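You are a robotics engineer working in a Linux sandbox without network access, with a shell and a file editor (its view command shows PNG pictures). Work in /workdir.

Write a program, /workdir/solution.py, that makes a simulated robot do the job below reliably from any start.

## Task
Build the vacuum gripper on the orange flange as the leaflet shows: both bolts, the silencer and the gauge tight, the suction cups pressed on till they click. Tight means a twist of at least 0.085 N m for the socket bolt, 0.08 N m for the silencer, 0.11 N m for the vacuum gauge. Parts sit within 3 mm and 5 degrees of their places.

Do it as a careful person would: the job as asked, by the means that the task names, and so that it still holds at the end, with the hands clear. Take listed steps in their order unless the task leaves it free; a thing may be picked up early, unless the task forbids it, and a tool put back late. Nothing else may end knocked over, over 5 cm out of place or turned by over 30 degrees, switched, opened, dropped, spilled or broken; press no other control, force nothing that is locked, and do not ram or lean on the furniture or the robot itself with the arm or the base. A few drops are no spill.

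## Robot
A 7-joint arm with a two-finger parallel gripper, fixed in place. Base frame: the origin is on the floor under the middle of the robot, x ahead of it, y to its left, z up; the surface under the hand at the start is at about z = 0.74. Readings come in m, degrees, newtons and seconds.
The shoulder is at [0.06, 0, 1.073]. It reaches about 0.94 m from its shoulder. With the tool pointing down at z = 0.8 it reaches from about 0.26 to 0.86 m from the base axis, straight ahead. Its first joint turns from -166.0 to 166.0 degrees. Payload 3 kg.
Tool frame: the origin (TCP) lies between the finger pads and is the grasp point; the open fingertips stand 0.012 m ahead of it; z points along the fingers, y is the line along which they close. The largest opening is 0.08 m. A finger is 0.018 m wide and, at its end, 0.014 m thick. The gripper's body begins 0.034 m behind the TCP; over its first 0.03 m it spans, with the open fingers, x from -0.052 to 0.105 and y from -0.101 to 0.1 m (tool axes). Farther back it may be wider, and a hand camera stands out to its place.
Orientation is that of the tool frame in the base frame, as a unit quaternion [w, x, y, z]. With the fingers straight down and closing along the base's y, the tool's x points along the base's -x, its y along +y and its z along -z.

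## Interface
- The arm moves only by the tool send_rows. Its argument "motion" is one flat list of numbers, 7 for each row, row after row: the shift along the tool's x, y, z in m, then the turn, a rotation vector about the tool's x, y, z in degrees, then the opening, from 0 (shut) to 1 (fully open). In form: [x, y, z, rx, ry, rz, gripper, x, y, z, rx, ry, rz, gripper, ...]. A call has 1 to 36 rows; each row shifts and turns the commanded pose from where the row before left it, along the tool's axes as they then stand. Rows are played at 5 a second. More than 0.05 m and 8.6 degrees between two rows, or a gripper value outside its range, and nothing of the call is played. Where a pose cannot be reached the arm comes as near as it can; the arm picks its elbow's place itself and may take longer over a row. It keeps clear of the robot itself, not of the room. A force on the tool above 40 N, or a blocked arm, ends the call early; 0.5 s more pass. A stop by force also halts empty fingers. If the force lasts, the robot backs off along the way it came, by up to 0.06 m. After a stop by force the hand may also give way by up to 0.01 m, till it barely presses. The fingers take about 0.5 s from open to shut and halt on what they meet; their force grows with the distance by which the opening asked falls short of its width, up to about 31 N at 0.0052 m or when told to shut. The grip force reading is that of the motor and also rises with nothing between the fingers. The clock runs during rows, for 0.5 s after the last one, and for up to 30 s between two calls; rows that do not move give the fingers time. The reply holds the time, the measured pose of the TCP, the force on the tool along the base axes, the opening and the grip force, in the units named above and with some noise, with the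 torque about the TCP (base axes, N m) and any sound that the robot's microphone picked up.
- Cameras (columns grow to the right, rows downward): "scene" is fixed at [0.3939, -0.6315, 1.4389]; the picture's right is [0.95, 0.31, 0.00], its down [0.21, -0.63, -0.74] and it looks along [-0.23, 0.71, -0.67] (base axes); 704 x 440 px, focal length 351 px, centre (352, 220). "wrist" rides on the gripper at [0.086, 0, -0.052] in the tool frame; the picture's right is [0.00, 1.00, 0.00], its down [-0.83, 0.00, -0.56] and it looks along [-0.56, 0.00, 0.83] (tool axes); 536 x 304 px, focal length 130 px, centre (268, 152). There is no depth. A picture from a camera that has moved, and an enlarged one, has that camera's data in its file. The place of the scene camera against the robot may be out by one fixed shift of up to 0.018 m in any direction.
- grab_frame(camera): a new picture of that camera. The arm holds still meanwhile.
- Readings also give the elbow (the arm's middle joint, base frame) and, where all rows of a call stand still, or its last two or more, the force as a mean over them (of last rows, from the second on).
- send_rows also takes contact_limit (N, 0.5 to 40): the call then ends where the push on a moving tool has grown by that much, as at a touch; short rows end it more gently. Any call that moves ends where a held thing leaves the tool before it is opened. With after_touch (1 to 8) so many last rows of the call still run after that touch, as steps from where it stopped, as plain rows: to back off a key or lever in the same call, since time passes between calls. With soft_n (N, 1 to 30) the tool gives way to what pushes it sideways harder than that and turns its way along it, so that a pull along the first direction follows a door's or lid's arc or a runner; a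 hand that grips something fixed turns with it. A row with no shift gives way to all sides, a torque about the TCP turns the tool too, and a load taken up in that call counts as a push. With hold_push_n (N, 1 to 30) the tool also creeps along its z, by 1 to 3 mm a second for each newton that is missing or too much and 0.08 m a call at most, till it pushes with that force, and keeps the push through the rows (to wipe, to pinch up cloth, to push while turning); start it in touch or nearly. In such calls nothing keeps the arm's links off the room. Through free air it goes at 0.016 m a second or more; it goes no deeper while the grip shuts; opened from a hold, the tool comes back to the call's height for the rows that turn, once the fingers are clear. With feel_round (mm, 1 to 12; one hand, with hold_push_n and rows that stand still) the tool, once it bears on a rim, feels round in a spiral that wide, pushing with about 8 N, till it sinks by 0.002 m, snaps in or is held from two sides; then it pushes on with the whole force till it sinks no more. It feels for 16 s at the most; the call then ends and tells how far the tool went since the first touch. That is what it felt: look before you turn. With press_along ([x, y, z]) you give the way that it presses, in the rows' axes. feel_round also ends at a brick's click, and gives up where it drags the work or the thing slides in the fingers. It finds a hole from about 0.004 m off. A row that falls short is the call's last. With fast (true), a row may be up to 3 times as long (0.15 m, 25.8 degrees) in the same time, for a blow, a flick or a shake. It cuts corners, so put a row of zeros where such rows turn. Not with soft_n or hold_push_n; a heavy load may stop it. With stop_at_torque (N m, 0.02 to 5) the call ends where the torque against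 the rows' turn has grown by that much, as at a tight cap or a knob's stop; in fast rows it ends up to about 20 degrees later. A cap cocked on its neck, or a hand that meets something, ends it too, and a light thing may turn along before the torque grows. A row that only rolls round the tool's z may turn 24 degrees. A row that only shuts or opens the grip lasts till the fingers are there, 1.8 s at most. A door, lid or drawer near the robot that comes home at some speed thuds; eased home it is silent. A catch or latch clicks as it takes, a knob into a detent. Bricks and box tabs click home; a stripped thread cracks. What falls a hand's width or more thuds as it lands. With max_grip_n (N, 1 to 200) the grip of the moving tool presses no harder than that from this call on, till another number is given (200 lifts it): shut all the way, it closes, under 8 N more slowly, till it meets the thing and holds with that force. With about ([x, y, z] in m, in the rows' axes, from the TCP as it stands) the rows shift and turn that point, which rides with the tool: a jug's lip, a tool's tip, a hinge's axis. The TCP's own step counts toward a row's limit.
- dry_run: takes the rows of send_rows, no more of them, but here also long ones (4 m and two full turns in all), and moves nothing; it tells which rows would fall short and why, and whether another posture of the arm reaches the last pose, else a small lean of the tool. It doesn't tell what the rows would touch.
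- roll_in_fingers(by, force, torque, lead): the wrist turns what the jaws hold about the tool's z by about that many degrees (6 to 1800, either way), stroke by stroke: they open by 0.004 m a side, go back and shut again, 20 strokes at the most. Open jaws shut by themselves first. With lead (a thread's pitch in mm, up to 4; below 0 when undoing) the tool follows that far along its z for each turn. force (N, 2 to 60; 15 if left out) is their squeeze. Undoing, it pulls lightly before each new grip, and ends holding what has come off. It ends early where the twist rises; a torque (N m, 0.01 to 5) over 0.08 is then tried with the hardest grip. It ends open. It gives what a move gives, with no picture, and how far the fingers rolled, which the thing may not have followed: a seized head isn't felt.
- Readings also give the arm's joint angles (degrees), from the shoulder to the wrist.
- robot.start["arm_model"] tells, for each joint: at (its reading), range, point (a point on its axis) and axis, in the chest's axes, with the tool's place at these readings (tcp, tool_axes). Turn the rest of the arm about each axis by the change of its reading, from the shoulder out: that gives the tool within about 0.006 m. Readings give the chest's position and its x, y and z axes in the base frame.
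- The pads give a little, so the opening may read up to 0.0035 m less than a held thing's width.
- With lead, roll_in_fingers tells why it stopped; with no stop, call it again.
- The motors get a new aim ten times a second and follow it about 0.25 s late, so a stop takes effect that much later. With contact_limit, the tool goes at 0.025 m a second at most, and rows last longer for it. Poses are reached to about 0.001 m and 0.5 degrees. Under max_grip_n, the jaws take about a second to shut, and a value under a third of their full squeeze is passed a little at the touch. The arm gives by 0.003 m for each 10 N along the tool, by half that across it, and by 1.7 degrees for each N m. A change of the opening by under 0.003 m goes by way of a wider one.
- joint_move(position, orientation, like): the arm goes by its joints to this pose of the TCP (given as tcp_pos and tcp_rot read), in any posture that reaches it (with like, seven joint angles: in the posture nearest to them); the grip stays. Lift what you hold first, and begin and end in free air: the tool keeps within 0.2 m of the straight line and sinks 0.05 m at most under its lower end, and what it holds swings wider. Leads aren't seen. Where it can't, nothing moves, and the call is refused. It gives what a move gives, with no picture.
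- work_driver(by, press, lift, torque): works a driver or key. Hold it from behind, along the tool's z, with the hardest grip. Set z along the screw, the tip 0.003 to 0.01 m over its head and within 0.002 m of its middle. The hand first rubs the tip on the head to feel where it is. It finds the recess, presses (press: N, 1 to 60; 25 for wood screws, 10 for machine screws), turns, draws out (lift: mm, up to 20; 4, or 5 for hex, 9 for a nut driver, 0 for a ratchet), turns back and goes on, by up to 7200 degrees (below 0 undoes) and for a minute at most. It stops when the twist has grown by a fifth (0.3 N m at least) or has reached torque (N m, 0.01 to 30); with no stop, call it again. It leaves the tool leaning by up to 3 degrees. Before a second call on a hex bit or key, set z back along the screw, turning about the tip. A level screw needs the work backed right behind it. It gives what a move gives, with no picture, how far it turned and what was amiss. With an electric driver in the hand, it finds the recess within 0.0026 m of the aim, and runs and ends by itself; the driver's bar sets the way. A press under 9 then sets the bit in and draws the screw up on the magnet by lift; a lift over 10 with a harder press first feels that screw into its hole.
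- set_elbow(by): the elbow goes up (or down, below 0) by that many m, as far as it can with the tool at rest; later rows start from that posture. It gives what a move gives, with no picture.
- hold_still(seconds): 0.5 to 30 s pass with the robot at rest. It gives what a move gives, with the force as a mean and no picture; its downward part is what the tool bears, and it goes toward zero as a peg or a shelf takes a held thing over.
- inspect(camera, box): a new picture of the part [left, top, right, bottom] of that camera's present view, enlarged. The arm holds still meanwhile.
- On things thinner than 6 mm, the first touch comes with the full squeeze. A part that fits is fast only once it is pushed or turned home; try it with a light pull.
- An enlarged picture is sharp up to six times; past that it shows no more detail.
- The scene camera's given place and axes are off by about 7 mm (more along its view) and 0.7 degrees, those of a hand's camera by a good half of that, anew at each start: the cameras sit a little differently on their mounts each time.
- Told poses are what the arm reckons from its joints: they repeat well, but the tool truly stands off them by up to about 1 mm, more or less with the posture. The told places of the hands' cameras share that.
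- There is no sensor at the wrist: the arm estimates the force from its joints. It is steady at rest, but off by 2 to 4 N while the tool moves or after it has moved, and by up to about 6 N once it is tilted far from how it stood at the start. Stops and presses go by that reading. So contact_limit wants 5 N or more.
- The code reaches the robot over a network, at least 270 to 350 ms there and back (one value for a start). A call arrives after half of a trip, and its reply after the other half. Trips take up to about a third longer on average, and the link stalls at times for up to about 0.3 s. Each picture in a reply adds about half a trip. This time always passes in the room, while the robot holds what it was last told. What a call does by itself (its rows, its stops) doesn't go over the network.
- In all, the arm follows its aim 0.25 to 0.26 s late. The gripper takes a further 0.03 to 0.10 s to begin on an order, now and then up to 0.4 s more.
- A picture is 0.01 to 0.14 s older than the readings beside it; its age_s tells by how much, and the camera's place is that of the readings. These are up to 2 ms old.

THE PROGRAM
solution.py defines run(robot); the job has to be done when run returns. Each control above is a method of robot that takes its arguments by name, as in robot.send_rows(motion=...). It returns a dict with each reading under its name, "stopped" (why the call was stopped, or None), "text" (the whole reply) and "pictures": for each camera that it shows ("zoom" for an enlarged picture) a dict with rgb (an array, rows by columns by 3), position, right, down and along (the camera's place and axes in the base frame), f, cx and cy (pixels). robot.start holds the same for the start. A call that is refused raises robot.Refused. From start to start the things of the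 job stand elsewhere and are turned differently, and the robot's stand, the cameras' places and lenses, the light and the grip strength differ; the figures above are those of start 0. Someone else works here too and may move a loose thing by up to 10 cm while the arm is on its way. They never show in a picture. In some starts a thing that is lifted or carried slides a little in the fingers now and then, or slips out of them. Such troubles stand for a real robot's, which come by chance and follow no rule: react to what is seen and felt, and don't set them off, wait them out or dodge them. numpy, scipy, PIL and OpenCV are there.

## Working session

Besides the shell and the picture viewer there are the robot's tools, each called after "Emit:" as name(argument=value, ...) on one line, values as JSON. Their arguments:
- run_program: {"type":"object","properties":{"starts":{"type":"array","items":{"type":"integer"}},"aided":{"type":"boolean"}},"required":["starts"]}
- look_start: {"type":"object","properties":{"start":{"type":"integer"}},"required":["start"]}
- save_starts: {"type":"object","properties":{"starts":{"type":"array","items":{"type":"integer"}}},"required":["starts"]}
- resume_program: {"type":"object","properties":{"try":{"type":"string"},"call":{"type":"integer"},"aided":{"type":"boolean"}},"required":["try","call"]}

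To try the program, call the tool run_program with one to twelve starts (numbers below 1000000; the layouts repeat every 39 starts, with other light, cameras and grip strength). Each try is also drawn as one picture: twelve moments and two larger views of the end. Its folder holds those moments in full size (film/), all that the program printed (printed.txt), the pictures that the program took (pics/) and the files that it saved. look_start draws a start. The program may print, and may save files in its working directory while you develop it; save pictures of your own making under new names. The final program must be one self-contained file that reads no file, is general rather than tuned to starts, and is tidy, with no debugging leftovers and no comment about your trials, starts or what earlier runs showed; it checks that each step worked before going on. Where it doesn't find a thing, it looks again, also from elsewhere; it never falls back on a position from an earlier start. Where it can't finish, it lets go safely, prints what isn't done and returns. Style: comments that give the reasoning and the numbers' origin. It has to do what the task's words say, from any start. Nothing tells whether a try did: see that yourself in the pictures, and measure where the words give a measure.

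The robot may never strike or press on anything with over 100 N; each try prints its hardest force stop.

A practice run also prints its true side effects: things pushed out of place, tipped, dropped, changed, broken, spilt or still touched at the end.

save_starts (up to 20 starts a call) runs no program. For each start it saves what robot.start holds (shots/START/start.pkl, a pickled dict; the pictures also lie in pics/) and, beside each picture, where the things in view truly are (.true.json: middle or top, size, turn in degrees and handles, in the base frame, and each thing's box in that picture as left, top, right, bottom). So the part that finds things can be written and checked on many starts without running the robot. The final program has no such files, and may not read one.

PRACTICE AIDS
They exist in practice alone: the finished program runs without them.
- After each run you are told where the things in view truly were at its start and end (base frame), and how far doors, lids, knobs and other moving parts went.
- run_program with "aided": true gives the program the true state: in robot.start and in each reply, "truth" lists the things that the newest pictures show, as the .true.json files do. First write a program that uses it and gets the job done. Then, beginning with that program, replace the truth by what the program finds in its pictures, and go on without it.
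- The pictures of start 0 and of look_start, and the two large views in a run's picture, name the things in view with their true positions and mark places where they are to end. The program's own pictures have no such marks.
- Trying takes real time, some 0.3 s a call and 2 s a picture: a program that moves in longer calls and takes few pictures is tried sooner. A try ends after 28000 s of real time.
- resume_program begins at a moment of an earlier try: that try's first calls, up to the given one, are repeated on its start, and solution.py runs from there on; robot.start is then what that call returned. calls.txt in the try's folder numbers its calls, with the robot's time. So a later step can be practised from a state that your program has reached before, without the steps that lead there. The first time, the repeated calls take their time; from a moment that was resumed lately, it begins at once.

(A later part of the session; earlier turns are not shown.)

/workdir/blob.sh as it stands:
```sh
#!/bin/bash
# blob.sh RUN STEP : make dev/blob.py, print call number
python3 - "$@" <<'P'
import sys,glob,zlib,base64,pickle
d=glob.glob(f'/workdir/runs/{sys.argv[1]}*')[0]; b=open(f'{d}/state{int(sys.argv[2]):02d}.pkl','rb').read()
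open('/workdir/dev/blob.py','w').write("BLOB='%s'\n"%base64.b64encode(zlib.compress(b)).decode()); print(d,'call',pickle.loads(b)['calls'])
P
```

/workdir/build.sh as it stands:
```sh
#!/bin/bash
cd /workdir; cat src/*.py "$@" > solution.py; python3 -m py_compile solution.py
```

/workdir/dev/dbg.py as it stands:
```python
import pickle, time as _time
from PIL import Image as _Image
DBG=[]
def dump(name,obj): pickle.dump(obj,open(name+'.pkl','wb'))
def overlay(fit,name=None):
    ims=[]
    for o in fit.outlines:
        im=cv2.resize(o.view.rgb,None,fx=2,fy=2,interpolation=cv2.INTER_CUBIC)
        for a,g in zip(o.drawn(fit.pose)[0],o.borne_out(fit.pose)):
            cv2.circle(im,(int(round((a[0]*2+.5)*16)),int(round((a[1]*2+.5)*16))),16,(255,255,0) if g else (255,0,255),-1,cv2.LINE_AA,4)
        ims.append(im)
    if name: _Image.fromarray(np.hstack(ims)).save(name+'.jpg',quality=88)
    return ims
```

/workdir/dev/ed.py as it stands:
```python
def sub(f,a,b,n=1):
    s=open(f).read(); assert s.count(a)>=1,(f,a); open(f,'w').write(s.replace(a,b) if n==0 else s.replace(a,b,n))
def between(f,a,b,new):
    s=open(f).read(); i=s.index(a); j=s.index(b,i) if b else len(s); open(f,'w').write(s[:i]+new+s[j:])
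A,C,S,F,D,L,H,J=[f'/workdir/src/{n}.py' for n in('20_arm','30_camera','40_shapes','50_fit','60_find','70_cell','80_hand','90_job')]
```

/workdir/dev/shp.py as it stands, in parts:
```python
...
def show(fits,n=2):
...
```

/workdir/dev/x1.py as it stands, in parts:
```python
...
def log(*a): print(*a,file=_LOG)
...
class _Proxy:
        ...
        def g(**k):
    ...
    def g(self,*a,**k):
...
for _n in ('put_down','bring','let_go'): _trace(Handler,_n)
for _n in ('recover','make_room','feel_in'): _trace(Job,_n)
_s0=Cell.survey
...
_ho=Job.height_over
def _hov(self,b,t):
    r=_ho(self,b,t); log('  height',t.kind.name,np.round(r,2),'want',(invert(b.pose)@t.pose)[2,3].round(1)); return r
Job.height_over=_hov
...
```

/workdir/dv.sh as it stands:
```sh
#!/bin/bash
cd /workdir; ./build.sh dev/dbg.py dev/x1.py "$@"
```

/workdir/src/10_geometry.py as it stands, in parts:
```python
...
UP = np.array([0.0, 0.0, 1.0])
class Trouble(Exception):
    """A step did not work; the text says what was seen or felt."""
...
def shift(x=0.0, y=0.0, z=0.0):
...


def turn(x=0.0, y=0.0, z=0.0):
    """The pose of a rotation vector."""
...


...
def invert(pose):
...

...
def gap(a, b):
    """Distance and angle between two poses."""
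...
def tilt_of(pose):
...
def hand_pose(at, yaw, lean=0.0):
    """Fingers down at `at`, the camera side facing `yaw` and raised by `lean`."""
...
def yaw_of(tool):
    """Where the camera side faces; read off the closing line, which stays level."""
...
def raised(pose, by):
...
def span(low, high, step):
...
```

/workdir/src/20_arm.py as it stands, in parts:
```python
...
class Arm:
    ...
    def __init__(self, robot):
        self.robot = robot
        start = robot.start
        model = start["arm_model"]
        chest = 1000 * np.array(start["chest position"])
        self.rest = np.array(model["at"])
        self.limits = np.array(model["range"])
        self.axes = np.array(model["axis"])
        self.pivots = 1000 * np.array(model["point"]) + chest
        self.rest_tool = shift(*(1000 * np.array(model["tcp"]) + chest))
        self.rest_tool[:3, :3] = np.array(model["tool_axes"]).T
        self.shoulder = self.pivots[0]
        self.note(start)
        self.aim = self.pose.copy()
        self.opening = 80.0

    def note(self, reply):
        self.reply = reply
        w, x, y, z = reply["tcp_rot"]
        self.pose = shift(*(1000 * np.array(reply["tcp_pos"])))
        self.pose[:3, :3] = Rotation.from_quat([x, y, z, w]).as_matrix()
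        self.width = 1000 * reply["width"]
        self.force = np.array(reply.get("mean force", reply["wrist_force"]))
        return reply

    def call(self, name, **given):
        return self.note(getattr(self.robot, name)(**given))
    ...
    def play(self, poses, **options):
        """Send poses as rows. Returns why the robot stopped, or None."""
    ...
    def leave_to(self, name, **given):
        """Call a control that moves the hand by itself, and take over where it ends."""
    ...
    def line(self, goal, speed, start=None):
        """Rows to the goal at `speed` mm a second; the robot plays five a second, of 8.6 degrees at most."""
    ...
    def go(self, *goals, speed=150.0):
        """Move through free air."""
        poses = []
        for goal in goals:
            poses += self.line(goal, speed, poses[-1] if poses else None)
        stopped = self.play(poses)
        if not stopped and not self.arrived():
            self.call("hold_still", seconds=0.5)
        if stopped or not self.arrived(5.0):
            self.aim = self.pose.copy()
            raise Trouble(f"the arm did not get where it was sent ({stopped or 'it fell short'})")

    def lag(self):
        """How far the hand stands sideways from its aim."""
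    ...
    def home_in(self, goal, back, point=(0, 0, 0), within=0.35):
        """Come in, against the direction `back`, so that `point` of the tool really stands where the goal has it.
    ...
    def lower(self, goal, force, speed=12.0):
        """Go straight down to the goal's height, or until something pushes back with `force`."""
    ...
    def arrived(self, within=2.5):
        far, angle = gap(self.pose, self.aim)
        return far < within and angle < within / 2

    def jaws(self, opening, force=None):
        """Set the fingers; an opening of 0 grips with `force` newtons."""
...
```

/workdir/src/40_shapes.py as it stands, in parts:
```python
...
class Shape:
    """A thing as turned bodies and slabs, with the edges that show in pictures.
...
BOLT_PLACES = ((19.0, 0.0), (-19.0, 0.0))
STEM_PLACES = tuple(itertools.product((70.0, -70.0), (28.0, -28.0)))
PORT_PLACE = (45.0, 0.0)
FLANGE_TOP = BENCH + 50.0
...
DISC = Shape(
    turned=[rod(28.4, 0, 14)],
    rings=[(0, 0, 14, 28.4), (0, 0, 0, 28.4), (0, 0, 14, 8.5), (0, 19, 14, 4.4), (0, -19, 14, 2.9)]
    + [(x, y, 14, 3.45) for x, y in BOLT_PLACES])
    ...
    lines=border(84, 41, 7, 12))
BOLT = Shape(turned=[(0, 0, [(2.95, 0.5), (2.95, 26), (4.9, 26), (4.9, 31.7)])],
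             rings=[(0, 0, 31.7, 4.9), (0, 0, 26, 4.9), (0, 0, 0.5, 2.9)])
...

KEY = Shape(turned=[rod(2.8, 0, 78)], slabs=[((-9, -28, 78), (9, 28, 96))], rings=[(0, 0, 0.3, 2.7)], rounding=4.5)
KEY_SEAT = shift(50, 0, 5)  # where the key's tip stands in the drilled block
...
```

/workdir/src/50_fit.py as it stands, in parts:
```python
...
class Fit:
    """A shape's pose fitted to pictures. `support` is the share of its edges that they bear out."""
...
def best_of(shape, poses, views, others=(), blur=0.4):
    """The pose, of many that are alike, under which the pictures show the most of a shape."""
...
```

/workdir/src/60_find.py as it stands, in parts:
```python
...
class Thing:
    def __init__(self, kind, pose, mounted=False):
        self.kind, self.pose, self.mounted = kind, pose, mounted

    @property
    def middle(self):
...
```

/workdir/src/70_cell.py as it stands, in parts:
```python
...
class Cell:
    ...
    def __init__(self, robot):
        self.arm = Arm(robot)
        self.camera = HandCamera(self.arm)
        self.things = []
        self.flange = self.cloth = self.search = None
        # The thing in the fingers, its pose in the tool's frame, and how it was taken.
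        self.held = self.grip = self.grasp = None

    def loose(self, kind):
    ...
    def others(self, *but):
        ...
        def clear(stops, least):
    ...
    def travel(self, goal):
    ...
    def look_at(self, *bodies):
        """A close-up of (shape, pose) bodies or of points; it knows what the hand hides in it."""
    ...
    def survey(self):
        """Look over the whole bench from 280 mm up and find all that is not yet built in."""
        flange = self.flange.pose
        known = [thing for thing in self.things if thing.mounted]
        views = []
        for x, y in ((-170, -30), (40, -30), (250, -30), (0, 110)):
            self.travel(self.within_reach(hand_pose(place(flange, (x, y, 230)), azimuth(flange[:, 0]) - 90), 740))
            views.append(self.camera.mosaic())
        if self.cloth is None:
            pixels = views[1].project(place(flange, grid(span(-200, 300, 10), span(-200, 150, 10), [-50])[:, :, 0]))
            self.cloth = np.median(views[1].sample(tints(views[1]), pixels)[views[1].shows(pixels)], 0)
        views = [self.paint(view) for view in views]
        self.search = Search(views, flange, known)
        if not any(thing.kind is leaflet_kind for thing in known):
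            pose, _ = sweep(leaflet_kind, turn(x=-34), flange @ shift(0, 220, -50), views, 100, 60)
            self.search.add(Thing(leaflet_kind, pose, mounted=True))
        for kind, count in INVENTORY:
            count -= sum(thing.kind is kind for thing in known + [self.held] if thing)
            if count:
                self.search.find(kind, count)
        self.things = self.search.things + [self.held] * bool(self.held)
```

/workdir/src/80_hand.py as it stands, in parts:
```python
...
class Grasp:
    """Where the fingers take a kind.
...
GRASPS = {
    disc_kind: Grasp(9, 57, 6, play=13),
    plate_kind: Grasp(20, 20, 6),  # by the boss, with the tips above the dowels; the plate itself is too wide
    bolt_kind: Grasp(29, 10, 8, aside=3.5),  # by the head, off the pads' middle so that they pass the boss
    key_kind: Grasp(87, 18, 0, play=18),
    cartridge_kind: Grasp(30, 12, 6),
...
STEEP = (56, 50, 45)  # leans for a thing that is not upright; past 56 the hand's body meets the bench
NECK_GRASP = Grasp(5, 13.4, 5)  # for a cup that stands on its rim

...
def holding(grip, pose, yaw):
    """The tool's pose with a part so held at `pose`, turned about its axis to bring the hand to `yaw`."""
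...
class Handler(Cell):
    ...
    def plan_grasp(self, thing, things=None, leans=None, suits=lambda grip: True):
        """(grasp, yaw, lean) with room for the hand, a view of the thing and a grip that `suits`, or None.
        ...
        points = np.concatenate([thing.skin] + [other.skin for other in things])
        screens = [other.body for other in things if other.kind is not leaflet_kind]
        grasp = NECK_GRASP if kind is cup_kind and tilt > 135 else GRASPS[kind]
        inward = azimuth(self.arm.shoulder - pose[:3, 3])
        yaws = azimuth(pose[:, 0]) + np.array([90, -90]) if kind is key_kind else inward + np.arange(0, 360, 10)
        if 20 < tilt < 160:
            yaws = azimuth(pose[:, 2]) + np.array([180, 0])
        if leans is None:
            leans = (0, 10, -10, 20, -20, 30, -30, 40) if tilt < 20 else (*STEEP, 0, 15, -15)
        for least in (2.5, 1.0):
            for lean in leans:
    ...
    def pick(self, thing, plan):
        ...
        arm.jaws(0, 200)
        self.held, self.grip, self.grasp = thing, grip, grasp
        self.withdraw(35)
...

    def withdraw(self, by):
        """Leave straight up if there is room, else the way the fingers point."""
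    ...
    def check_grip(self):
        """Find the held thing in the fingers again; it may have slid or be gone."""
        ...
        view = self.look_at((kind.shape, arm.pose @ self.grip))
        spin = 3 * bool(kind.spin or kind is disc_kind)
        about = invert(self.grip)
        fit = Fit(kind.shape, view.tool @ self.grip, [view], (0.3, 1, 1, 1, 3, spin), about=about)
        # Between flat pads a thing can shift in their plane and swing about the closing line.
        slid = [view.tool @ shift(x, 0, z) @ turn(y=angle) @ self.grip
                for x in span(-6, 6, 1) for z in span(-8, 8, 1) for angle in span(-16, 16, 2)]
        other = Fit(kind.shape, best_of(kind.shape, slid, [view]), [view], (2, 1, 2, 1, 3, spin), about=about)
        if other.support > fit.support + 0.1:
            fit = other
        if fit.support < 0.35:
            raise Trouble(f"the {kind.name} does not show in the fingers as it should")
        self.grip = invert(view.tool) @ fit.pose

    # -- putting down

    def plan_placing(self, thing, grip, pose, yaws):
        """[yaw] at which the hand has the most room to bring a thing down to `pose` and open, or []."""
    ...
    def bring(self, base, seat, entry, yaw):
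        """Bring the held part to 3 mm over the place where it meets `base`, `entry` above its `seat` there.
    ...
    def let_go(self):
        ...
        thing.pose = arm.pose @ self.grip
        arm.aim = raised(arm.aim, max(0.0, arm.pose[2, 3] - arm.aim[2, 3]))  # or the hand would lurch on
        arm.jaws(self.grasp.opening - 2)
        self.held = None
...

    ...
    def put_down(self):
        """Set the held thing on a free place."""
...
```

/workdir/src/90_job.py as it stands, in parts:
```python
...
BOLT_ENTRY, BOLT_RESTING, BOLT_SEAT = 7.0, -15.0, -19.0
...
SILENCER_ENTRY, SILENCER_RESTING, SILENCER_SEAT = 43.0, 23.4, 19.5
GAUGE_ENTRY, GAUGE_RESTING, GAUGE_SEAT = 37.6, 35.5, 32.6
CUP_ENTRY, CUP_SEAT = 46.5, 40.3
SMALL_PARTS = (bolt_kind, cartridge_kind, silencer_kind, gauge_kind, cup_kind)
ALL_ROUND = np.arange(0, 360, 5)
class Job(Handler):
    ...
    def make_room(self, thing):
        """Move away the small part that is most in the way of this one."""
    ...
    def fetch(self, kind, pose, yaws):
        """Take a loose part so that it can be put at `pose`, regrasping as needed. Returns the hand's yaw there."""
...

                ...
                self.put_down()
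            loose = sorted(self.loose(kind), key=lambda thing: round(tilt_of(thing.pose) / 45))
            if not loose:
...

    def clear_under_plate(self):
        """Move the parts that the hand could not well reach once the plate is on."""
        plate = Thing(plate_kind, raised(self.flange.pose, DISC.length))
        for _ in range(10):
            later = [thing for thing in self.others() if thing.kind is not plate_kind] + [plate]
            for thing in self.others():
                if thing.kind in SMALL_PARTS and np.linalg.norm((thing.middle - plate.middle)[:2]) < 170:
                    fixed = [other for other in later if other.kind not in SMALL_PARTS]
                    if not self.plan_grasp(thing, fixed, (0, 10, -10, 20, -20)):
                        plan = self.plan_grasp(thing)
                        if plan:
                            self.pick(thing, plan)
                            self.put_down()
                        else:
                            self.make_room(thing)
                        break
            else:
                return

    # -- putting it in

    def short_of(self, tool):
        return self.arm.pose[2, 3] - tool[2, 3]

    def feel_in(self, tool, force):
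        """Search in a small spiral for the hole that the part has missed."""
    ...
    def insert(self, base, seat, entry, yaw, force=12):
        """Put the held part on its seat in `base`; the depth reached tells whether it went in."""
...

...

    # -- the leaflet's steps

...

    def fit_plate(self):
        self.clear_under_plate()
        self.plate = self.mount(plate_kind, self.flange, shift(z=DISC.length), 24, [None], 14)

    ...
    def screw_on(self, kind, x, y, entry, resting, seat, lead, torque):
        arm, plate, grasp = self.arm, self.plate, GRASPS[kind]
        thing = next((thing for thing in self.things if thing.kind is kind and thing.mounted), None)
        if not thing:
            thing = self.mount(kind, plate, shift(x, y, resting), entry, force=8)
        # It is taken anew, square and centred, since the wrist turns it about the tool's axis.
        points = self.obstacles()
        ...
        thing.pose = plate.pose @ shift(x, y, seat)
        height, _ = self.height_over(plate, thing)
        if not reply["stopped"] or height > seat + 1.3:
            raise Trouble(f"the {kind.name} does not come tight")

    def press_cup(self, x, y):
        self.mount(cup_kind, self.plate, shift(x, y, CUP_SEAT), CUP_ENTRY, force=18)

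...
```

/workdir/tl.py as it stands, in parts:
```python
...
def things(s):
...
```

```bash
cd /workdir && python3 - <<'E'
exec(open('dev/ed.py').read())
between(S,'BOLT = Shape(','KEY = Shape(','''BOLT = Shape(turned=[(0, 0, [(1.8, 0), (3, 1.8), (3, 26.2), (4.85, 26.2), (4.85, 31.9)])],
             rings=[(0, 0, 31.9, 4.85), (0, 0, 26.2, 4.85), (0, 0, 1.8, 3)])
CARTRIDGE = Shape(turned=[(0, 0, [(5, 0), (5.9, 1), (6, 34.7), (4.5, 36.2)])],
                  rings=[(0, 0, 36.2, 2.2), (0, 0, 34.7, 6), (0, 0, 1, 5.9)])
SILENCER = Shape(turned=[(0, 0, [(13.05, 0), (13.05, 25.9), (11.8, 27.1)])], rings=[(0, 0, 25.9, 13.05), (0, 0, 0.3, 13.05)])
GAUGE = Shape(turned=[(0, 0, [(4.5, 0), (4.5, 15.4), (14.8, 15.4), (14.8, 25.6), (13.5, 27.2)])],
              rings=[(0, 0, 27.2, 12.6), (0, 0, 25.6, 14.8), (0, 0, 15.4, 14.8), (0, 0, 0.4, 4.5)])
CUP = Shape(turned=[(0, 0, [(7.2, 0), (7.5, 1.2), (7.5, 10.8), (13, 14), (13, 15.5), (8.5, 19.8), (15, 25), (15, 26)])],
            rings=[(0, 0, 26, 15), (0, 0, 25, 15), (0, 0, 14, 13), (0, 0, 0.3, 7.2)])

''')
sub(A,'''        self.note(start)
''','''        self.sounds = []
        self.note(start)
''')
sub(A,'''        return reply

    def call(''','''        self.sounds += [str(reply["heard"])] if "heard" in reply else []
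        return reply

    def call(''')
sub(A,'''            self.call("hold_still", seconds=0.5)
        if stopped or''','''            self.call("hold_still", seconds=0.5)
            if not self.arrived() and np.linalg.norm(self.force) < 9:
                # Nothing is in the way, so the robot's aim has drifted from the one kept here.
                self.aim = self.pose.copy()
                stopped = self.play(self.line(goals[-1], 30))
        if stopped or''')
sub(A,"return far < within and angle < within / 2","return far < within and angle < within / 2.7")
sub(A,"if stopped or not self.arrived(5.0):","if stopped or not self.arrived(6.0):")
sub(H,"NECK_GRASP = Grasp(5, 13.4, 5)","NECK_GRASP = Grasp(5, 15, 5)")
sub(H,'''        arm.aim = raised(arm.aim, max(0.0, arm.pose[2, 3] - arm.aim[2, 3]))  # or the hand would lurch on
''','''        pressing = arm.pose[2, 3] - arm.aim[2, 3]
        if pressing > 1:
            arm.play([raised(arm.aim, pressing - 0.5)])  # or the hand would lurch on as it opens
''')
sub(H,"self.held, self.grip, self.grasp = thing, grip, grasp","self.held, self.grip, self.first_grip, self.grasp = thing, grip, grip, grasp\n        thing.perched = False")
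sub(L,'''        # The thing in the fingers, its pose in the tool's frame, and how it was taken.
        self.held = self.grip = self.grasp = None''','''        # The thing in the fingers, its pose in the tool's frame (now and at first), and how it was taken.
        self.held = self.grip = self.first_grip = self.grasp = None''')
sub(L,"known = [thing for thing in self.things if thing.mounted]","known = [thing for thing in self.things if thing.mounted or thing.perched]")
sub(D,'''        self.kind, self.pose, self.mounted = kind, pose, mounted
''','''        self.kind, self.pose, self.mounted = kind, pose, mounted
        self.perched = False  # loose, but caught on the way to its seat
''')
between(H,'        spin = 3 * bool(kind.spin or kind is disc_kind)','    # -- putting down','''        spin = 3 * bool(kind.spin or kind is disc_kind)
        about = invert(self.first_grip)
        # One picture tells little along its line of sight, so the fit keeps to where the thing was taken.
        fit = Fit(kind.shape, view.tool @ self.first_grip, [view], (0.3, 1, 0.7, 1, 2, spin), about=about)
        if fit.support < 0.75:
            # Between flat pads a thing can shift in their plane and swing about the closing line.
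            slid = [view.tool @ shift(x, 0, z) @ turn(y=angle) @ self.first_grip
                    for x in span(-6, 6, 1) for z in span(-10, 10, 1) for angle in span(-20, 20, 2)]
            other = Fit(kind.shape, best_of(kind.shape, slid, [view]), [view], (2, 1, 2, 1, 3, spin), about=about)
            if other.support > fit.support + 0.12:
                fit, self.first_grip = other, invert(view.tool) @ other.pose
        if fit.support < 0.35:
            raise Trouble(f"the {kind.name} does not show in the fingers as it should")
        self.grip = invert(view.tool) @ fit.pose

''')
sub(H,"leans = (0, 10, -10, 20, -20, 30, -30, 40) if","leans = (0, 10, -10, 20, -20, 30, -30, 40, -40, *STEEP[::-1]) if")

between(J,'    def clear_under_plate(','    # -- putting it in','''    def clear_under_plate(self):
        """Move the parts that the hand could not well reach when their turn has come."""
        plate = Thing(plate_kind, raised(self.flange.pose, DISC.length))
        fittings = [Thing(kind, plate.pose @ shift(*seat)) for kind, seat in (
            (silencer_kind, (0, 0, SILENCER_SEAT)), (gauge_kind, (*PORT_PLACE, GAUGE_SEAT)),
            *((cup_kind, (*stem, CUP_SEAT)) for stem in STEM_PLACES))]

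        def hemmed_in(thing):
            fixed = [other for other in self.others() if other.kind not in SMALL_PARTS + (plate_kind,)] + [plate]
            fixed += fittings * (thing.kind is cup_kind) + fittings[:1] * (thing.kind is gauge_kind)
            return not self.plan_grasp(thing, fixed, (0, 10, -10, 20, -20))

        for _ in range(10):
            thing = next((thing for thing in self.others() if thing.kind in SMALL_PARTS
                          and np.linalg.norm((thing.middle - plate.middle)[:2]) < 190 and hemmed_in(thing)), None)
            if not thing or self.held:
                return
            plan = self.plan_grasp(thing)
            if plan:
                self.pick(thing, plan)
                self.put_down()
            else:
                self.make_room(thing)

''')
between(J,'    def short_of(','    # -- the leaflet\'s steps','''    def insert(self, base, seat, entry, yaw, force):
        """Put the held part on its seat in `base`; the depth reached, or a cup's click, tells that it is in."""
        arm, kind = self.arm, self.held.kind

        def short():
            return arm.pose[2, 3] - tool[2, 3]

        def home():
            return any("snap" in sound for sound in arm.sounds) if kind is cup_kind else short() < 1.5

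        for attempt in range(3):
            tool = self.bring(base, seat, entry, yaw)
            arm.sounds.clear()
            # The arm gives by 0.3 mm a newton, so it has to aim that far past the seat.
            arm.lower(raised(tool, -0.25 * force), force)
            if not home() and short() < 2.5 and kind is cup_kind:
                arm.lower(raised(tool, -10), 35)
                if short() < 0.7:
                    return
            if not home() and attempt:
                # It has missed the hole twice: feel for that in a small spiral.
                arm.leave_to("send_rows", motion=[0.0] * 7 * 5, hold_push_n=min(force, 24), feel_round=3,
                             press_along=[float(value) for value in -arm.aim[2, :3]])
            if home():
                return
            arm.go(raised(arm.aim, 20), speed=30)
        raise Trouble(f"the {kind.name} does not go in")

    def height_over(self, base, thing, highest):
        """How high a part stands on `base`, seen from the hand's present place; None if it does not show."""
        pose = Fit(base.kind.shape, base.pose, [self.look_at(base.body)], (1, 1, 1, 0, 0, 0.3), self.near(base)).pose
        guess = pose @ invert(base.pose) @ thing.pose
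        view, near = self.look_at(thing.body, (thing.kind.shape, raised(guess, highest))), self.near(thing)
        guesses = [best_of(thing.kind.shape, [raised(guess, by) for by in span(low, high, 0.4)], [view], near)
                   for low, high in ((-5, 5), (-5, highest))]
        fit = max((Fit(thing.kind.shape, guess, [view], (0.3, 0.3, 2, 0.5, 0.5, 0), near) for guess in guesses),
                  key=lambda fit: fit.support)
        return (invert(pose) @ fit.pose)[2, 3] if fit.support > 0.4 else None

    def confirm(self, base, thing, entry):
        """See that a part is at its seat, from a second side if need be."""
        arm, wanted = self.arm, (invert(base.pose) @ thing.pose)[2, 3]
        for swing in (0, 70, -140):
            if swing or np.linalg.norm((arm.pose[:3, 3] - thing.middle)[:2]) > 50:
                self.travel(hand_pose((*thing.middle[:2], FLANGE_TOP + 130), yaw_of(arm.pose) + swing))
            height = self.height_over(base, thing, entry + 2)
            if height is not None and abs(height - wanted) < 2.0:
                return
        thing.mounted = False
        if height is None:
            self.things.remove(thing)
        else:
            thing.pose, thing.perched = raised(thing.pose, height - wanted), True
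        raise Trouble(f"the {thing.kind.name} is not at its seat")

    def built_in(self, kind, pose):
        return next((thing for thing in self.things if thing.kind is kind and thing.mounted
                     and np.linalg.norm((thing.pose - pose)[:2, 3]) < 8), None)

    def mount(self, kind, base, seat, entry, yaws=ALL_ROUND, force=12):
        """Fetch a part, put it at `seat` on `base`, which it meets at the height `entry`, and check it."""
        thing, entry = self.built_in(kind, base.pose @ seat), entry - seat[2, 3]
        if not thing:
            yaw = self.fetch(kind, base.pose @ seat, yaws)
            try:
                self.insert(base, seat, entry, yaw, force)
            except Trouble:
                # If it has left the fingers right over its seat, it may well be there.
                if self.arm.width > 3 or np.linalg.norm((self.arm.pose - base.pose @ seat)[:2, 3]) > 25:
                    raise
            thing = self.let_go()
            thing.pose, thing.mounted = base.pose @ seat, True
            self.withdraw(55)
        self.confirm(base, thing, entry)
        return thing

''')
sub(J,'''        self.clear_under_plate()
''','''        if self.loose(plate_kind):
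            self.clear_under_plate()
''')
sub(J,'''        thing = next((thing for thing in self.things if thing.kind is kind and thing.mounted), None)
        if not thing:
            thing = self.mount(kind, plate, shift(x, y, resting), entry, force=8)
''','''        thing = self.built_in(kind, plate.pose @ shift(x, y)) or self.mount(kind, plate, shift(x, y, resting), entry, force=8)
''')
sub(J,'''        height, _ = self.height_over(plate, thing)
        if not reply["stopped"] or height > seat + 1.3:''','''        height = self.height_over(plate, thing, 6)
        if not reply["stopped"] or height is None or height > seat + 1.8:''')
sub(J,"CUP_ENTRY, force=18)","CUP_ENTRY, force=28)")
sub(J,"key=lambda thing: round(tilt_of(thing.pose) / 45))","key=lambda thing: (\n                not thing.perched, round(tilt_of(thing.pose) / 45), np.linalg.norm(thing.middle - pose[:3, 3])))")
s=open('dev/x1.py').read()
s=s.replace("('recover','make_room','feel_in')","('recover','make_room')").replace("def _hov(self,b,t):\n    r=_ho(self,b,t); log('  height',t.kind.name,np.round(r,2)","def _hov(self,b,t,h):\n    r=_ho(self,b,t,h); log('  height',t.kind.name,r and round(r,2)")
open('dev/x1.py','w').write(s)
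E
./blob.sh 022_start0 8; cat > /tmp/exp.py <<'E'
def experiment(c):
    arm=c.arm; c.first_grip=c.grip; x,y=BOLT_PLACES[1]
    for tq in (.25,.25,.5,1.0,2.0):
        above=holding(c.grip,c.plate.pose@shift(x,y,BOLT_SEAT+32+5),yaw_of(arm.pose))
        arm.go(raised(above,7),speed=30); arm.home_in(above,UP,c.grip[:3,3],within=.7)
        r=arm.leave_to("work_driver",by=720,press=10,lift=5,torque=tq); print(tq,r['text'][-260:].replace('\n',' | '))
        arm.go(raised(arm.aim,12),speed=20); c.check_grip()
E
./dv.sh dev/blob.py /tmp/exp.py
```

```text
/workdir/runs/022_start0 call 203
```

Emit:
resume_program(try="022_start0", call=203)

```text
start 0: the program ran to its end; ended at 599 s after 30 calls; force stops 0; side effects: vg key is still touched; picture: runs/023_start0/film.png
truly, at the start (base frame, m): adapter disc middle [0.29, 0.414, 0.747], turned 4.0 degrees; gripper plate middle [0.203, 0.615, 0.764], turned -175.0 degrees; ejector cartridge middle [0.406, 0.361, 0.758], turned 82.0 degrees; silencer middle [0.651, 0.285, 0.753], turned -34.0 degrees; vacuum gauge middle [0.484, 0.599, 0.753], turned -88.0 degrees; suction cup middle [0.587, 0.46, 0.753], turned -172.0 degrees; suction cup middle [0.373, 0.295, 0.753], turned 32.0 degrees; suction cup middle [0.534, 0.501, 0.753], turned 110.0 degrees; suction cup middle [0.675, 0.241, 0.753], turned -49.0 degrees; gauge stand middle [0.403, 0.601, 0.745], turned -45.0 degrees; hex key middle [0.618, 0.332, 0.793], turned -41.0 degrees; peg board middle [0.541, 0.279, 0.747], turned -45.0 degrees; drilled block middle [0.58, 0.365, 0.751], turned -41.0 degrees
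truly, at the end (base frame, m): gripper plate middle [0.439, 0.46, 0.827], turned -45.0 degrees; ejector cartridge middle [0.406, 0.361, 0.758], turned 82.0 degrees; socket bolt middle [0.452, 0.446, 0.801], turned 44.0 degrees; socket bolt middle [0.425, 0.473, 0.801], turned 165.0 degrees; silencer middle [0.651, 0.285, 0.753], turned -34.0 degrees; vacuum gauge middle [0.484, 0.599, 0.753], turned -88.0 degrees; suction cup middle [0.587, 0.46, 0.753], turned -172.0 degrees; suction cup middle [0.373, 0.295, 0.753], turned 32.0 degrees; suction cup middle [0.534, 0.501, 0.753], turned 110.0 degrees; suction cup middle [0.675, 0.241, 0.753], turned -49.0 degrees; hex key middle [0.426, 0.473, 0.873], turned 100.0 degrees; gauge stand middle [0.403, 0.601, 0.745], turned -45.0 degrees; drilled block middle [0.58, 0.365, 0.751], turned -41.0 degrees; peg board middle [0.541, 0.279, 0.747], turned -45.0 degrees; leaflet middle [0.645, 0.67, 0.873], turned -47.0 degrees
0.25 dth: 0.0176 | grasp_force: 30.5 | joint angles: [7.2, 30.7, 47.4, 115.4, -30.3, 47.3, -156.8] | elbow: [0.26, 0.087, 1.3158] | chest position: [0.0, 0.0001, 1.073] | chest axes: [[1.0, 0.0, 0.0], [0.0, 1.0, 0.0], [0.0, 0.0, 1.0]] | turned: 5.0 | stopped: the twist has grown
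0.25 h: 0.0176 | grasp_force: 30.8 | joint angles: [8.3, 30.0, 46.2, 115.6, -29.3, 46.8, -149.1] | elbow: [0.2571, 0.089, 1.3179] | chest position: [0.0, 0.0001, 1.073] | chest axes: [[1.0, 0.0, 0.0], [0.0, 1.0, 0.0], [0.0, 0.0, 1.0]] | turned: 0.0 | stopped: the twist has grown
0.5  0.0176 | grasp_force: 31.2 | joint angles: [10.4, 29.3, 44.0, 115.2, -27.4, 46.8, -137.1] | elbow: [0.2529, 0.0938, 1.3199] | chest position: [0.0, 0.0001, 1.073] | chest axes: [[1.0, 0.0, 0.0], [0.0, 1.0, 0.0], [0.0, 0.0, 1.0]] | turned: 5.0 | stopped: the twist has grown
1.0 grasp_force: 31.1 | joint angles: [11.8, 28.2, 42.4, 116.1, -26.2, 45.3, -127.1] | elbow: [0.247, 0.0959, 1.3231] | chest position: [0.0, 0.0001, 1.073] | chest axes: [[1.0, 0.0, 0.0], [0.0, 1.0, 0.0], [0.0, 0.0, 1.0]] | turned: 4.0 | stopped: the grip bears no more twist
2.0 0.5 | joint angles: [12.9, 28.2, 41.3, 115.4, -24.9, 46.0, -120.5] | elbow: [0.247, 0.098, 1.3221] | chest position: [-0.0001, 0.0, 1.073] | chest axes: [[1.0, 0.0, 0.0001], [0.0, 1.0, 0.0001], [-0.0001, -0.0001, 1.0]] | turned: 4.0 | stopped: the grip bears no more twist
```

```bash
cd /workdir && grep -c heard runs/023_start0/log.txt; sed -i "s|log(f\"==== {STEP\[0\]} {name} t={self.arm.reply\['t'\]:.0f} call={CALLS\[0\]}\")|log(f\"==== {STEP[0]} {name} t={self.arm.reply['t']:.0f} call={CALLS[0]}\",np.round(self.arm.reply['joint angles']))|" dev/x1.py; ./blob.sh 022_start0 11; cat > /tmp/exp.py <<'E'
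def experiment(c):
    arm=c.arm; g=GRASPS[silencer_kind]
    print(arm.reply['joint angles']); r=arm.call('set_elbow',by=.2); print(r['joint angles'],gap(arm.pose,arm.aim),r['t'])
    tool=g.tool(c.plate.pose@shift(0,0,20),yaw_of(arm.pose),0)
    for tq in (.18,.25,.35,.6):
        arm.opening=g.opening; c.travel(raised(tool,25)); arm.home_in(tool,UP)
        r=arm.leave_to("roll_in_fingers",by=180,force=15,torque=tq,lead=1.4); arm.opening=arm.width
        print(tq,r['fingers rolled'],r['stopped'],r.get('heard'),r['joint angles'])
        c.withdraw(55); print(c.height_over(c.plate,c.built_in(silencer_kind,c.plate.pose),6),[t['yaw'] for t in c.arm.robot.grab_frame(camera='wrist')['truth'] if t['name']=='silencer'])
E
./dv.sh dev/blob.py /tmp/exp.py
```

```text
0
/workdir/runs/022_start0 call 287
```

Emit:
resume_program(try="022_start0", call=287, aided=true)

```text
start 0: the program ran to its end; ended at 857 s after 36 calls; force stops 0; side effects: none; picture: runs/024_start0/film.png
truly, at the start (base frame, m): adapter disc middle [0.29, 0.414, 0.747], turned 4.0 degrees; gripper plate middle [0.203, 0.615, 0.764], turned -175.0 degrees; ejector cartridge middle [0.406, 0.361, 0.758], turned 82.0 degrees; silencer middle [0.651, 0.285, 0.753], turned -34.0 degrees; vacuum gauge middle [0.484, 0.599, 0.753], turned -88.0 degrees; suction cup middle [0.587, 0.46, 0.753], turned -172.0 degrees; suction cup middle [0.373, 0.295, 0.753], turned 32.0 degrees; suction cup middle [0.534, 0.501, 0.753], turned 110.0 degrees; suction cup middle [0.675, 0.241, 0.753], turned -49.0 degrees; gauge stand middle [0.403, 0.601, 0.745], turned -45.0 degrees; hex key middle [0.618, 0.332, 0.793], turned -41.0 degrees; peg board middle [0.541, 0.279, 0.747],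 turned -45.0 degrees; drilled block middle [0.58, 0.365, 0.751], turned -41.0 degrees
truly, at the end (base frame, m): gripper plate middle [0.439, 0.46, 0.827], turned -45.0 degrees; socket bolt middle [0.425, 0.473, 0.801], turned -146.0 degrees; silencer middle [0.439, 0.46, 0.837], turned 19.0 degrees; vacuum gauge middle [0.484, 0.599, 0.753], turned -88.0 degrees; suction cup middle [0.587, 0.46, 0.753], turned -172.0 degrees; suction cup middle [0.373, 0.295, 0.753], turned 32.0 degrees; suction cup middle [0.534, 0.501, 0.753], turned 110.0 degrees; suction cup middle [0.675, 0.241, 0.753], turned -49.0 degrees; gauge stand middle [0.403, 0.601, 0.745], turned -45.0 degrees; drilled block middle [0.58, 0.365, 0.751], turned -42.0 degrees; hex key middle [0.618, 0.332, 0.793], turned -41.0 degrees; peg board middle [0.541, 0.279, 0.747], turned -45.0 degrees; leaflet middle [0.645, 0.67, 0.873], turned -47.0 degrees
[69.2, 21.1, -19.7, 116.6, 11.0, 44.1, 69.2]
[69.2, 21.1, -19.7, 116.6, 11.0, 44.1, 69.2] (np.float64(0.7888201080947659), np.float64(0.17921081544715406)) 709.2
0.18 111.0 the twist at the wrist rose to the torque asked for None [63.7, 27.1, -13.3, 117.3, 10.0, 36.7, 69.6]
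20.163728906697315 [20.0]
0.25 123.0 the twist at the wrist rose to the torque asked for None [62.9, 27.0, -12.5, 117.5, 9.4, 36.1, 16.8]
20.258640704670597 [23.0]
0.35 180.0 None None [58.6, 26.5, -8.2, 117.5, 7.0, 36.6, 71.4]
20.013986038462804 [19.0]
0.6 180.0 None None [64.0, 27.1, -13.3, 117.4, 9.2, 36.9, 71.1]
20.10412630424844 [19.0]
```

```bash
cd /workdir && cat > /tmp/exp.py <<'E'
def experiment(c):
    arm=c.arm; g=GRASPS[silencer_kind]
    def Y(): return [t for t in c.arm.robot.grab_frame(camera='wrist')['truth'] if t['name']=='silencer'][0]
    print(Y())
    tool=g.tool(c.plate.pose@shift(0,0,20),yaw_of(arm.pose),0)
    arm.opening=g.opening; c.travel(raised(tool,25)); arm.home_in(tool,UP)
    def roll(by,f,tq):
        r=arm.leave_to("roll_in_fingers",by=by,force=f,torque=tq,lead=1.4*np.sign(by)); arm.opening=arm.width
        print(by,f,tq,'rolled',r['fingers rolled'],r['strokes'],(r['stopped'] or '')[:25],r.get('heard'),'yaw',Y()['yaw'],'w',arm.width,(arm.pose-tool)[:3,3].round(1))
    def twist(n,tq=None):
        arm.jaws(0,200); m=[arm.reply['moment'][2]]; y=[Y()['yaw']]
        for i in range(n):
            arm.play([arm.aim@turn(z=2)]); m.append(arm.reply['moment'][2]); y.append(Y()['yaw'])
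        arm.jaws(g.opening); print('twist',m,y,'open',arm.reply['moment'][2],Y()['yaw'])
    for i in range(2):
        roll(-60,30,2.0); arm.jaws(g.opening); arm.go(raised(tool,7)); arm.home_in(tool,UP)
        roll(360,15,.18); roll(40,60,.3); roll(40,60,.3)
    roll(-30,30,2.0); arm.jaws(g.opening); arm.go(raised(tool,7)); arm.home_in(tool,UP); twist(22)
E
./dv.sh dev/blob.py /tmp/exp.py
```

```text
(no output)
```

Emit:
resume_program(try="022_start0", call=287, aided=true)

```text
start 0: the program ran to its end; ended at 898 s after 91 calls; force stops 0; side effects: none; picture: runs/025_start0/film.png
truly, at the start (base frame, m): adapter disc middle [0.29, 0.414, 0.747], turned 4.0 degrees; gripper plate middle [0.203, 0.615, 0.764], turned -175.0 degrees; ejector cartridge middle [0.406, 0.361, 0.758], turned 82.0 degrees; silencer middle [0.651, 0.285, 0.753], turned -34.0 degrees; vacuum gauge middle [0.484, 0.599, 0.753], turned -88.0 degrees; suction cup middle [0.587, 0.46, 0.753], turned -172.0 degrees; suction cup middle [0.373, 0.295, 0.753], turned 32.0 degrees; suction cup middle [0.534, 0.501, 0.753], turned 110.0 degrees; suction cup middle [0.675, 0.241, 0.753], turned -49.0 degrees; gauge stand middle [0.403, 0.601, 0.745], turned -45.0 degrees; hex key middle [0.618, 0.332, 0.793], turned -41.0 degrees; peg board middle [0.541, 0.279, 0.747], turned -45.0 degrees; drilled block middle [0.58, 0.365, 0.751], turned -41.0 degrees
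truly, at the end (base frame, m): gripper plate middle [0.439, 0.46, 0.827], turned -45.0 degrees; socket bolt middle [0.425, 0.473, 0.801], turned -146.0 degrees; silencer middle [0.439, 0.46, 0.837], turned 19.0 degrees; vacuum gauge middle [0.484, 0.599, 0.753], turned -88.0 degrees; suction cup middle [0.587, 0.46, 0.753], turned -172.0 degrees; suction cup middle [0.373, 0.295, 0.753], turned 32.0 degrees; suction cup middle [0.534, 0.501, 0.753], turned 110.0 degrees; suction cup middle [0.675, 0.241, 0.753], turned -49.0 degrees; gauge stand middle [0.403, 0.601, 0.745], turned -45.0 degrees; drilled block middle [0.58, 0.365, 0.751], turned -42.0 degrees; hex key middle [0.618, 0.332, 0.793], turned -41.0 degrees; peg board middle [0.541, 0.279, 0.747], turned -45.0 degrees; leaflet middle [0.645, 0.67, 0.873], turned -47.0 degrees
{'name': 'silencer', 'centre': [0.439, 0.46, 0.837], 'size': [0.026, 0.026, 0.027], 'yaw': 23.0, 'tilt': 0, 'foot_top_z': [0.824, 0.851]}
-60 30 2.0 rolled -60.0 1  None yaw 83.0 w 38.9 [-0.3 -0.5  0.3]
360 15 0.18 rolled 65.0 3 the twist at the wrist ro None yaw 20.0 w 39.4 [-0.6 -0.9 -0. ]
40 60 0.3 rolled 7.0 2 the twist at the wrist ro None yaw 23.0 w 39.199999999999996 [-0.5 -0.5 -0. ]
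40 60 0.3 rolled 11.0 2 the twist at the wrist ro None yaw 23.0 w 40.0 [-0.6 -0.5  0.2]
-60 30 2.0 rolled -60.0 1  None yaw 82.0 w 38.9 [-0.3 -0.6  0.1]
360 15 0.18 rolled 64.0 3 the twist at the wrist ro None yaw 20.0 w 40.0 [-0.3 -0.2  0.1]
40 60 0.3 rolled 8.0 2 the twist at the wrist ro None yaw 23.0 w 39.199999999999996 [-0.1  0.1  0.1]
40 60 0.3 rolled 12.0 2 the twist at the wrist ro None yaw 21.0 w 39.800000000000004 [0.  0.2 0.2]
-30 30 2.0 rolled -30.0 1  None yaw 51.0 w 38.9 [-0.1  0.3  0.2]
twist [0.05, 0.12, 0.15, 0.13, 0.1, 0.11, 0.14, 0.11, 0.12, 0.1, 0.12, 0.14, 0.16, 0.12, 0.14, 0.07, 0.27, 0.43, 0.43, 0.42, 0.44, 0.39, 0.32] [50.0, 48.0, 46.0, 44.0, 42.0, 40.0, 38.0, 36.0, 34.0, 32.0, 30.0, 28.0, 26.0, 24.0, 22.0, 20.0, 19.0, 19.0, 19.0, 19.0, 19.0, 19.0, 19.0] open 0.03 19.0
```

```bash
cd /workdir; ls; wc -l src/*.py dev/*.py; cat build.sh dv.sh blob.sh lg.sh; ls -d runs/* 2>/dev/null | tail -5
```

```text
__pycache__
blob.sh
build.sh
dev
dv.sh
last.sh
lg.sh
ov.py
pics
runs
shots
solution.py
src
start0
tl.py
    97 src/10_geometry.py
   160 src/20_arm.py
    70 src/30_camera.py
   165 src/40_shapes.py
   167 src/50_fit.py
   254 src/60_find.py
   149 src/70_cell.py
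   293 src/80_hand.py
   299 src/90_job.py
    30 dev/base.py
     1 dev/blob.py
    13 dev/dbg.py
    22 dev/e1.py
    26 dev/e2.py
    35 dev/e3.py
    32 dev/e4.py
    32 dev/e5.py
     5 dev/ed.py
    18 dev/find0.py
   100 dev/fitdev.py
    22 dev/g1.py
    18 dev/g2.py
    34 dev/g3.py
    20 dev/g4.py
    22 dev/g5.py
    22 dev/g6.py
    12 dev/mont.py
    23 dev/off.py
    17 dev/r1.py
    15 dev/r2.py
    19 dev/res.py
    49 dev/shp.py
    11 dev/surv.py
    30 dev/t1.py
    24 dev/t2.py
    25 dev/t3.py
   123 dev/x1.py
  2454 total
#!/bin/bash
cd /workdir; cat src/*.py "$@" > solution.py; python3 -m py_compile solution.py
#!/bin/bash
cd /workdir; ./build.sh dev/dbg.py dev/x1.py "$@"
#!/bin/bash
# blob.sh RUN STEP : make dev/blob.py, print call number
python3 - "$@" <<'P'
import sys,glob,zlib,base64,pickle
d=glob.glob(f'/workdir/runs/{sys.argv[1]}*')[0]; b=open(f'{d}/state{int(sys.argv[2]):02d}.pkl','rb').read()
open('/workdir/dev/blob.py','w').write("BLOB='%s'\n"%base64.b64encode(zlib.compress(b)).decode()); print(d,'call',pickle.loads(b)['calls'])
P
#!/bin/bash
# lg.sh RUN : compact log
grep -v "^ o\|^     [a-z][a-z ]* \[\|^  home_in\|^> let_go\|^> bring" /workdir/runs/$1*/log.txt | sed 's/tcp_pos: //; s/wrist_force/F/; s/moment: \[[^]]*\];//; s/grasp_force/g/; s/stopped in row [0-9]*: the force on the tool changed by as much a.*/touch/' | cut -c1-${2:-170}
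runs/022_start4
runs/022_start5
runs/023_start0
runs/024_start0
runs/025_start0
```

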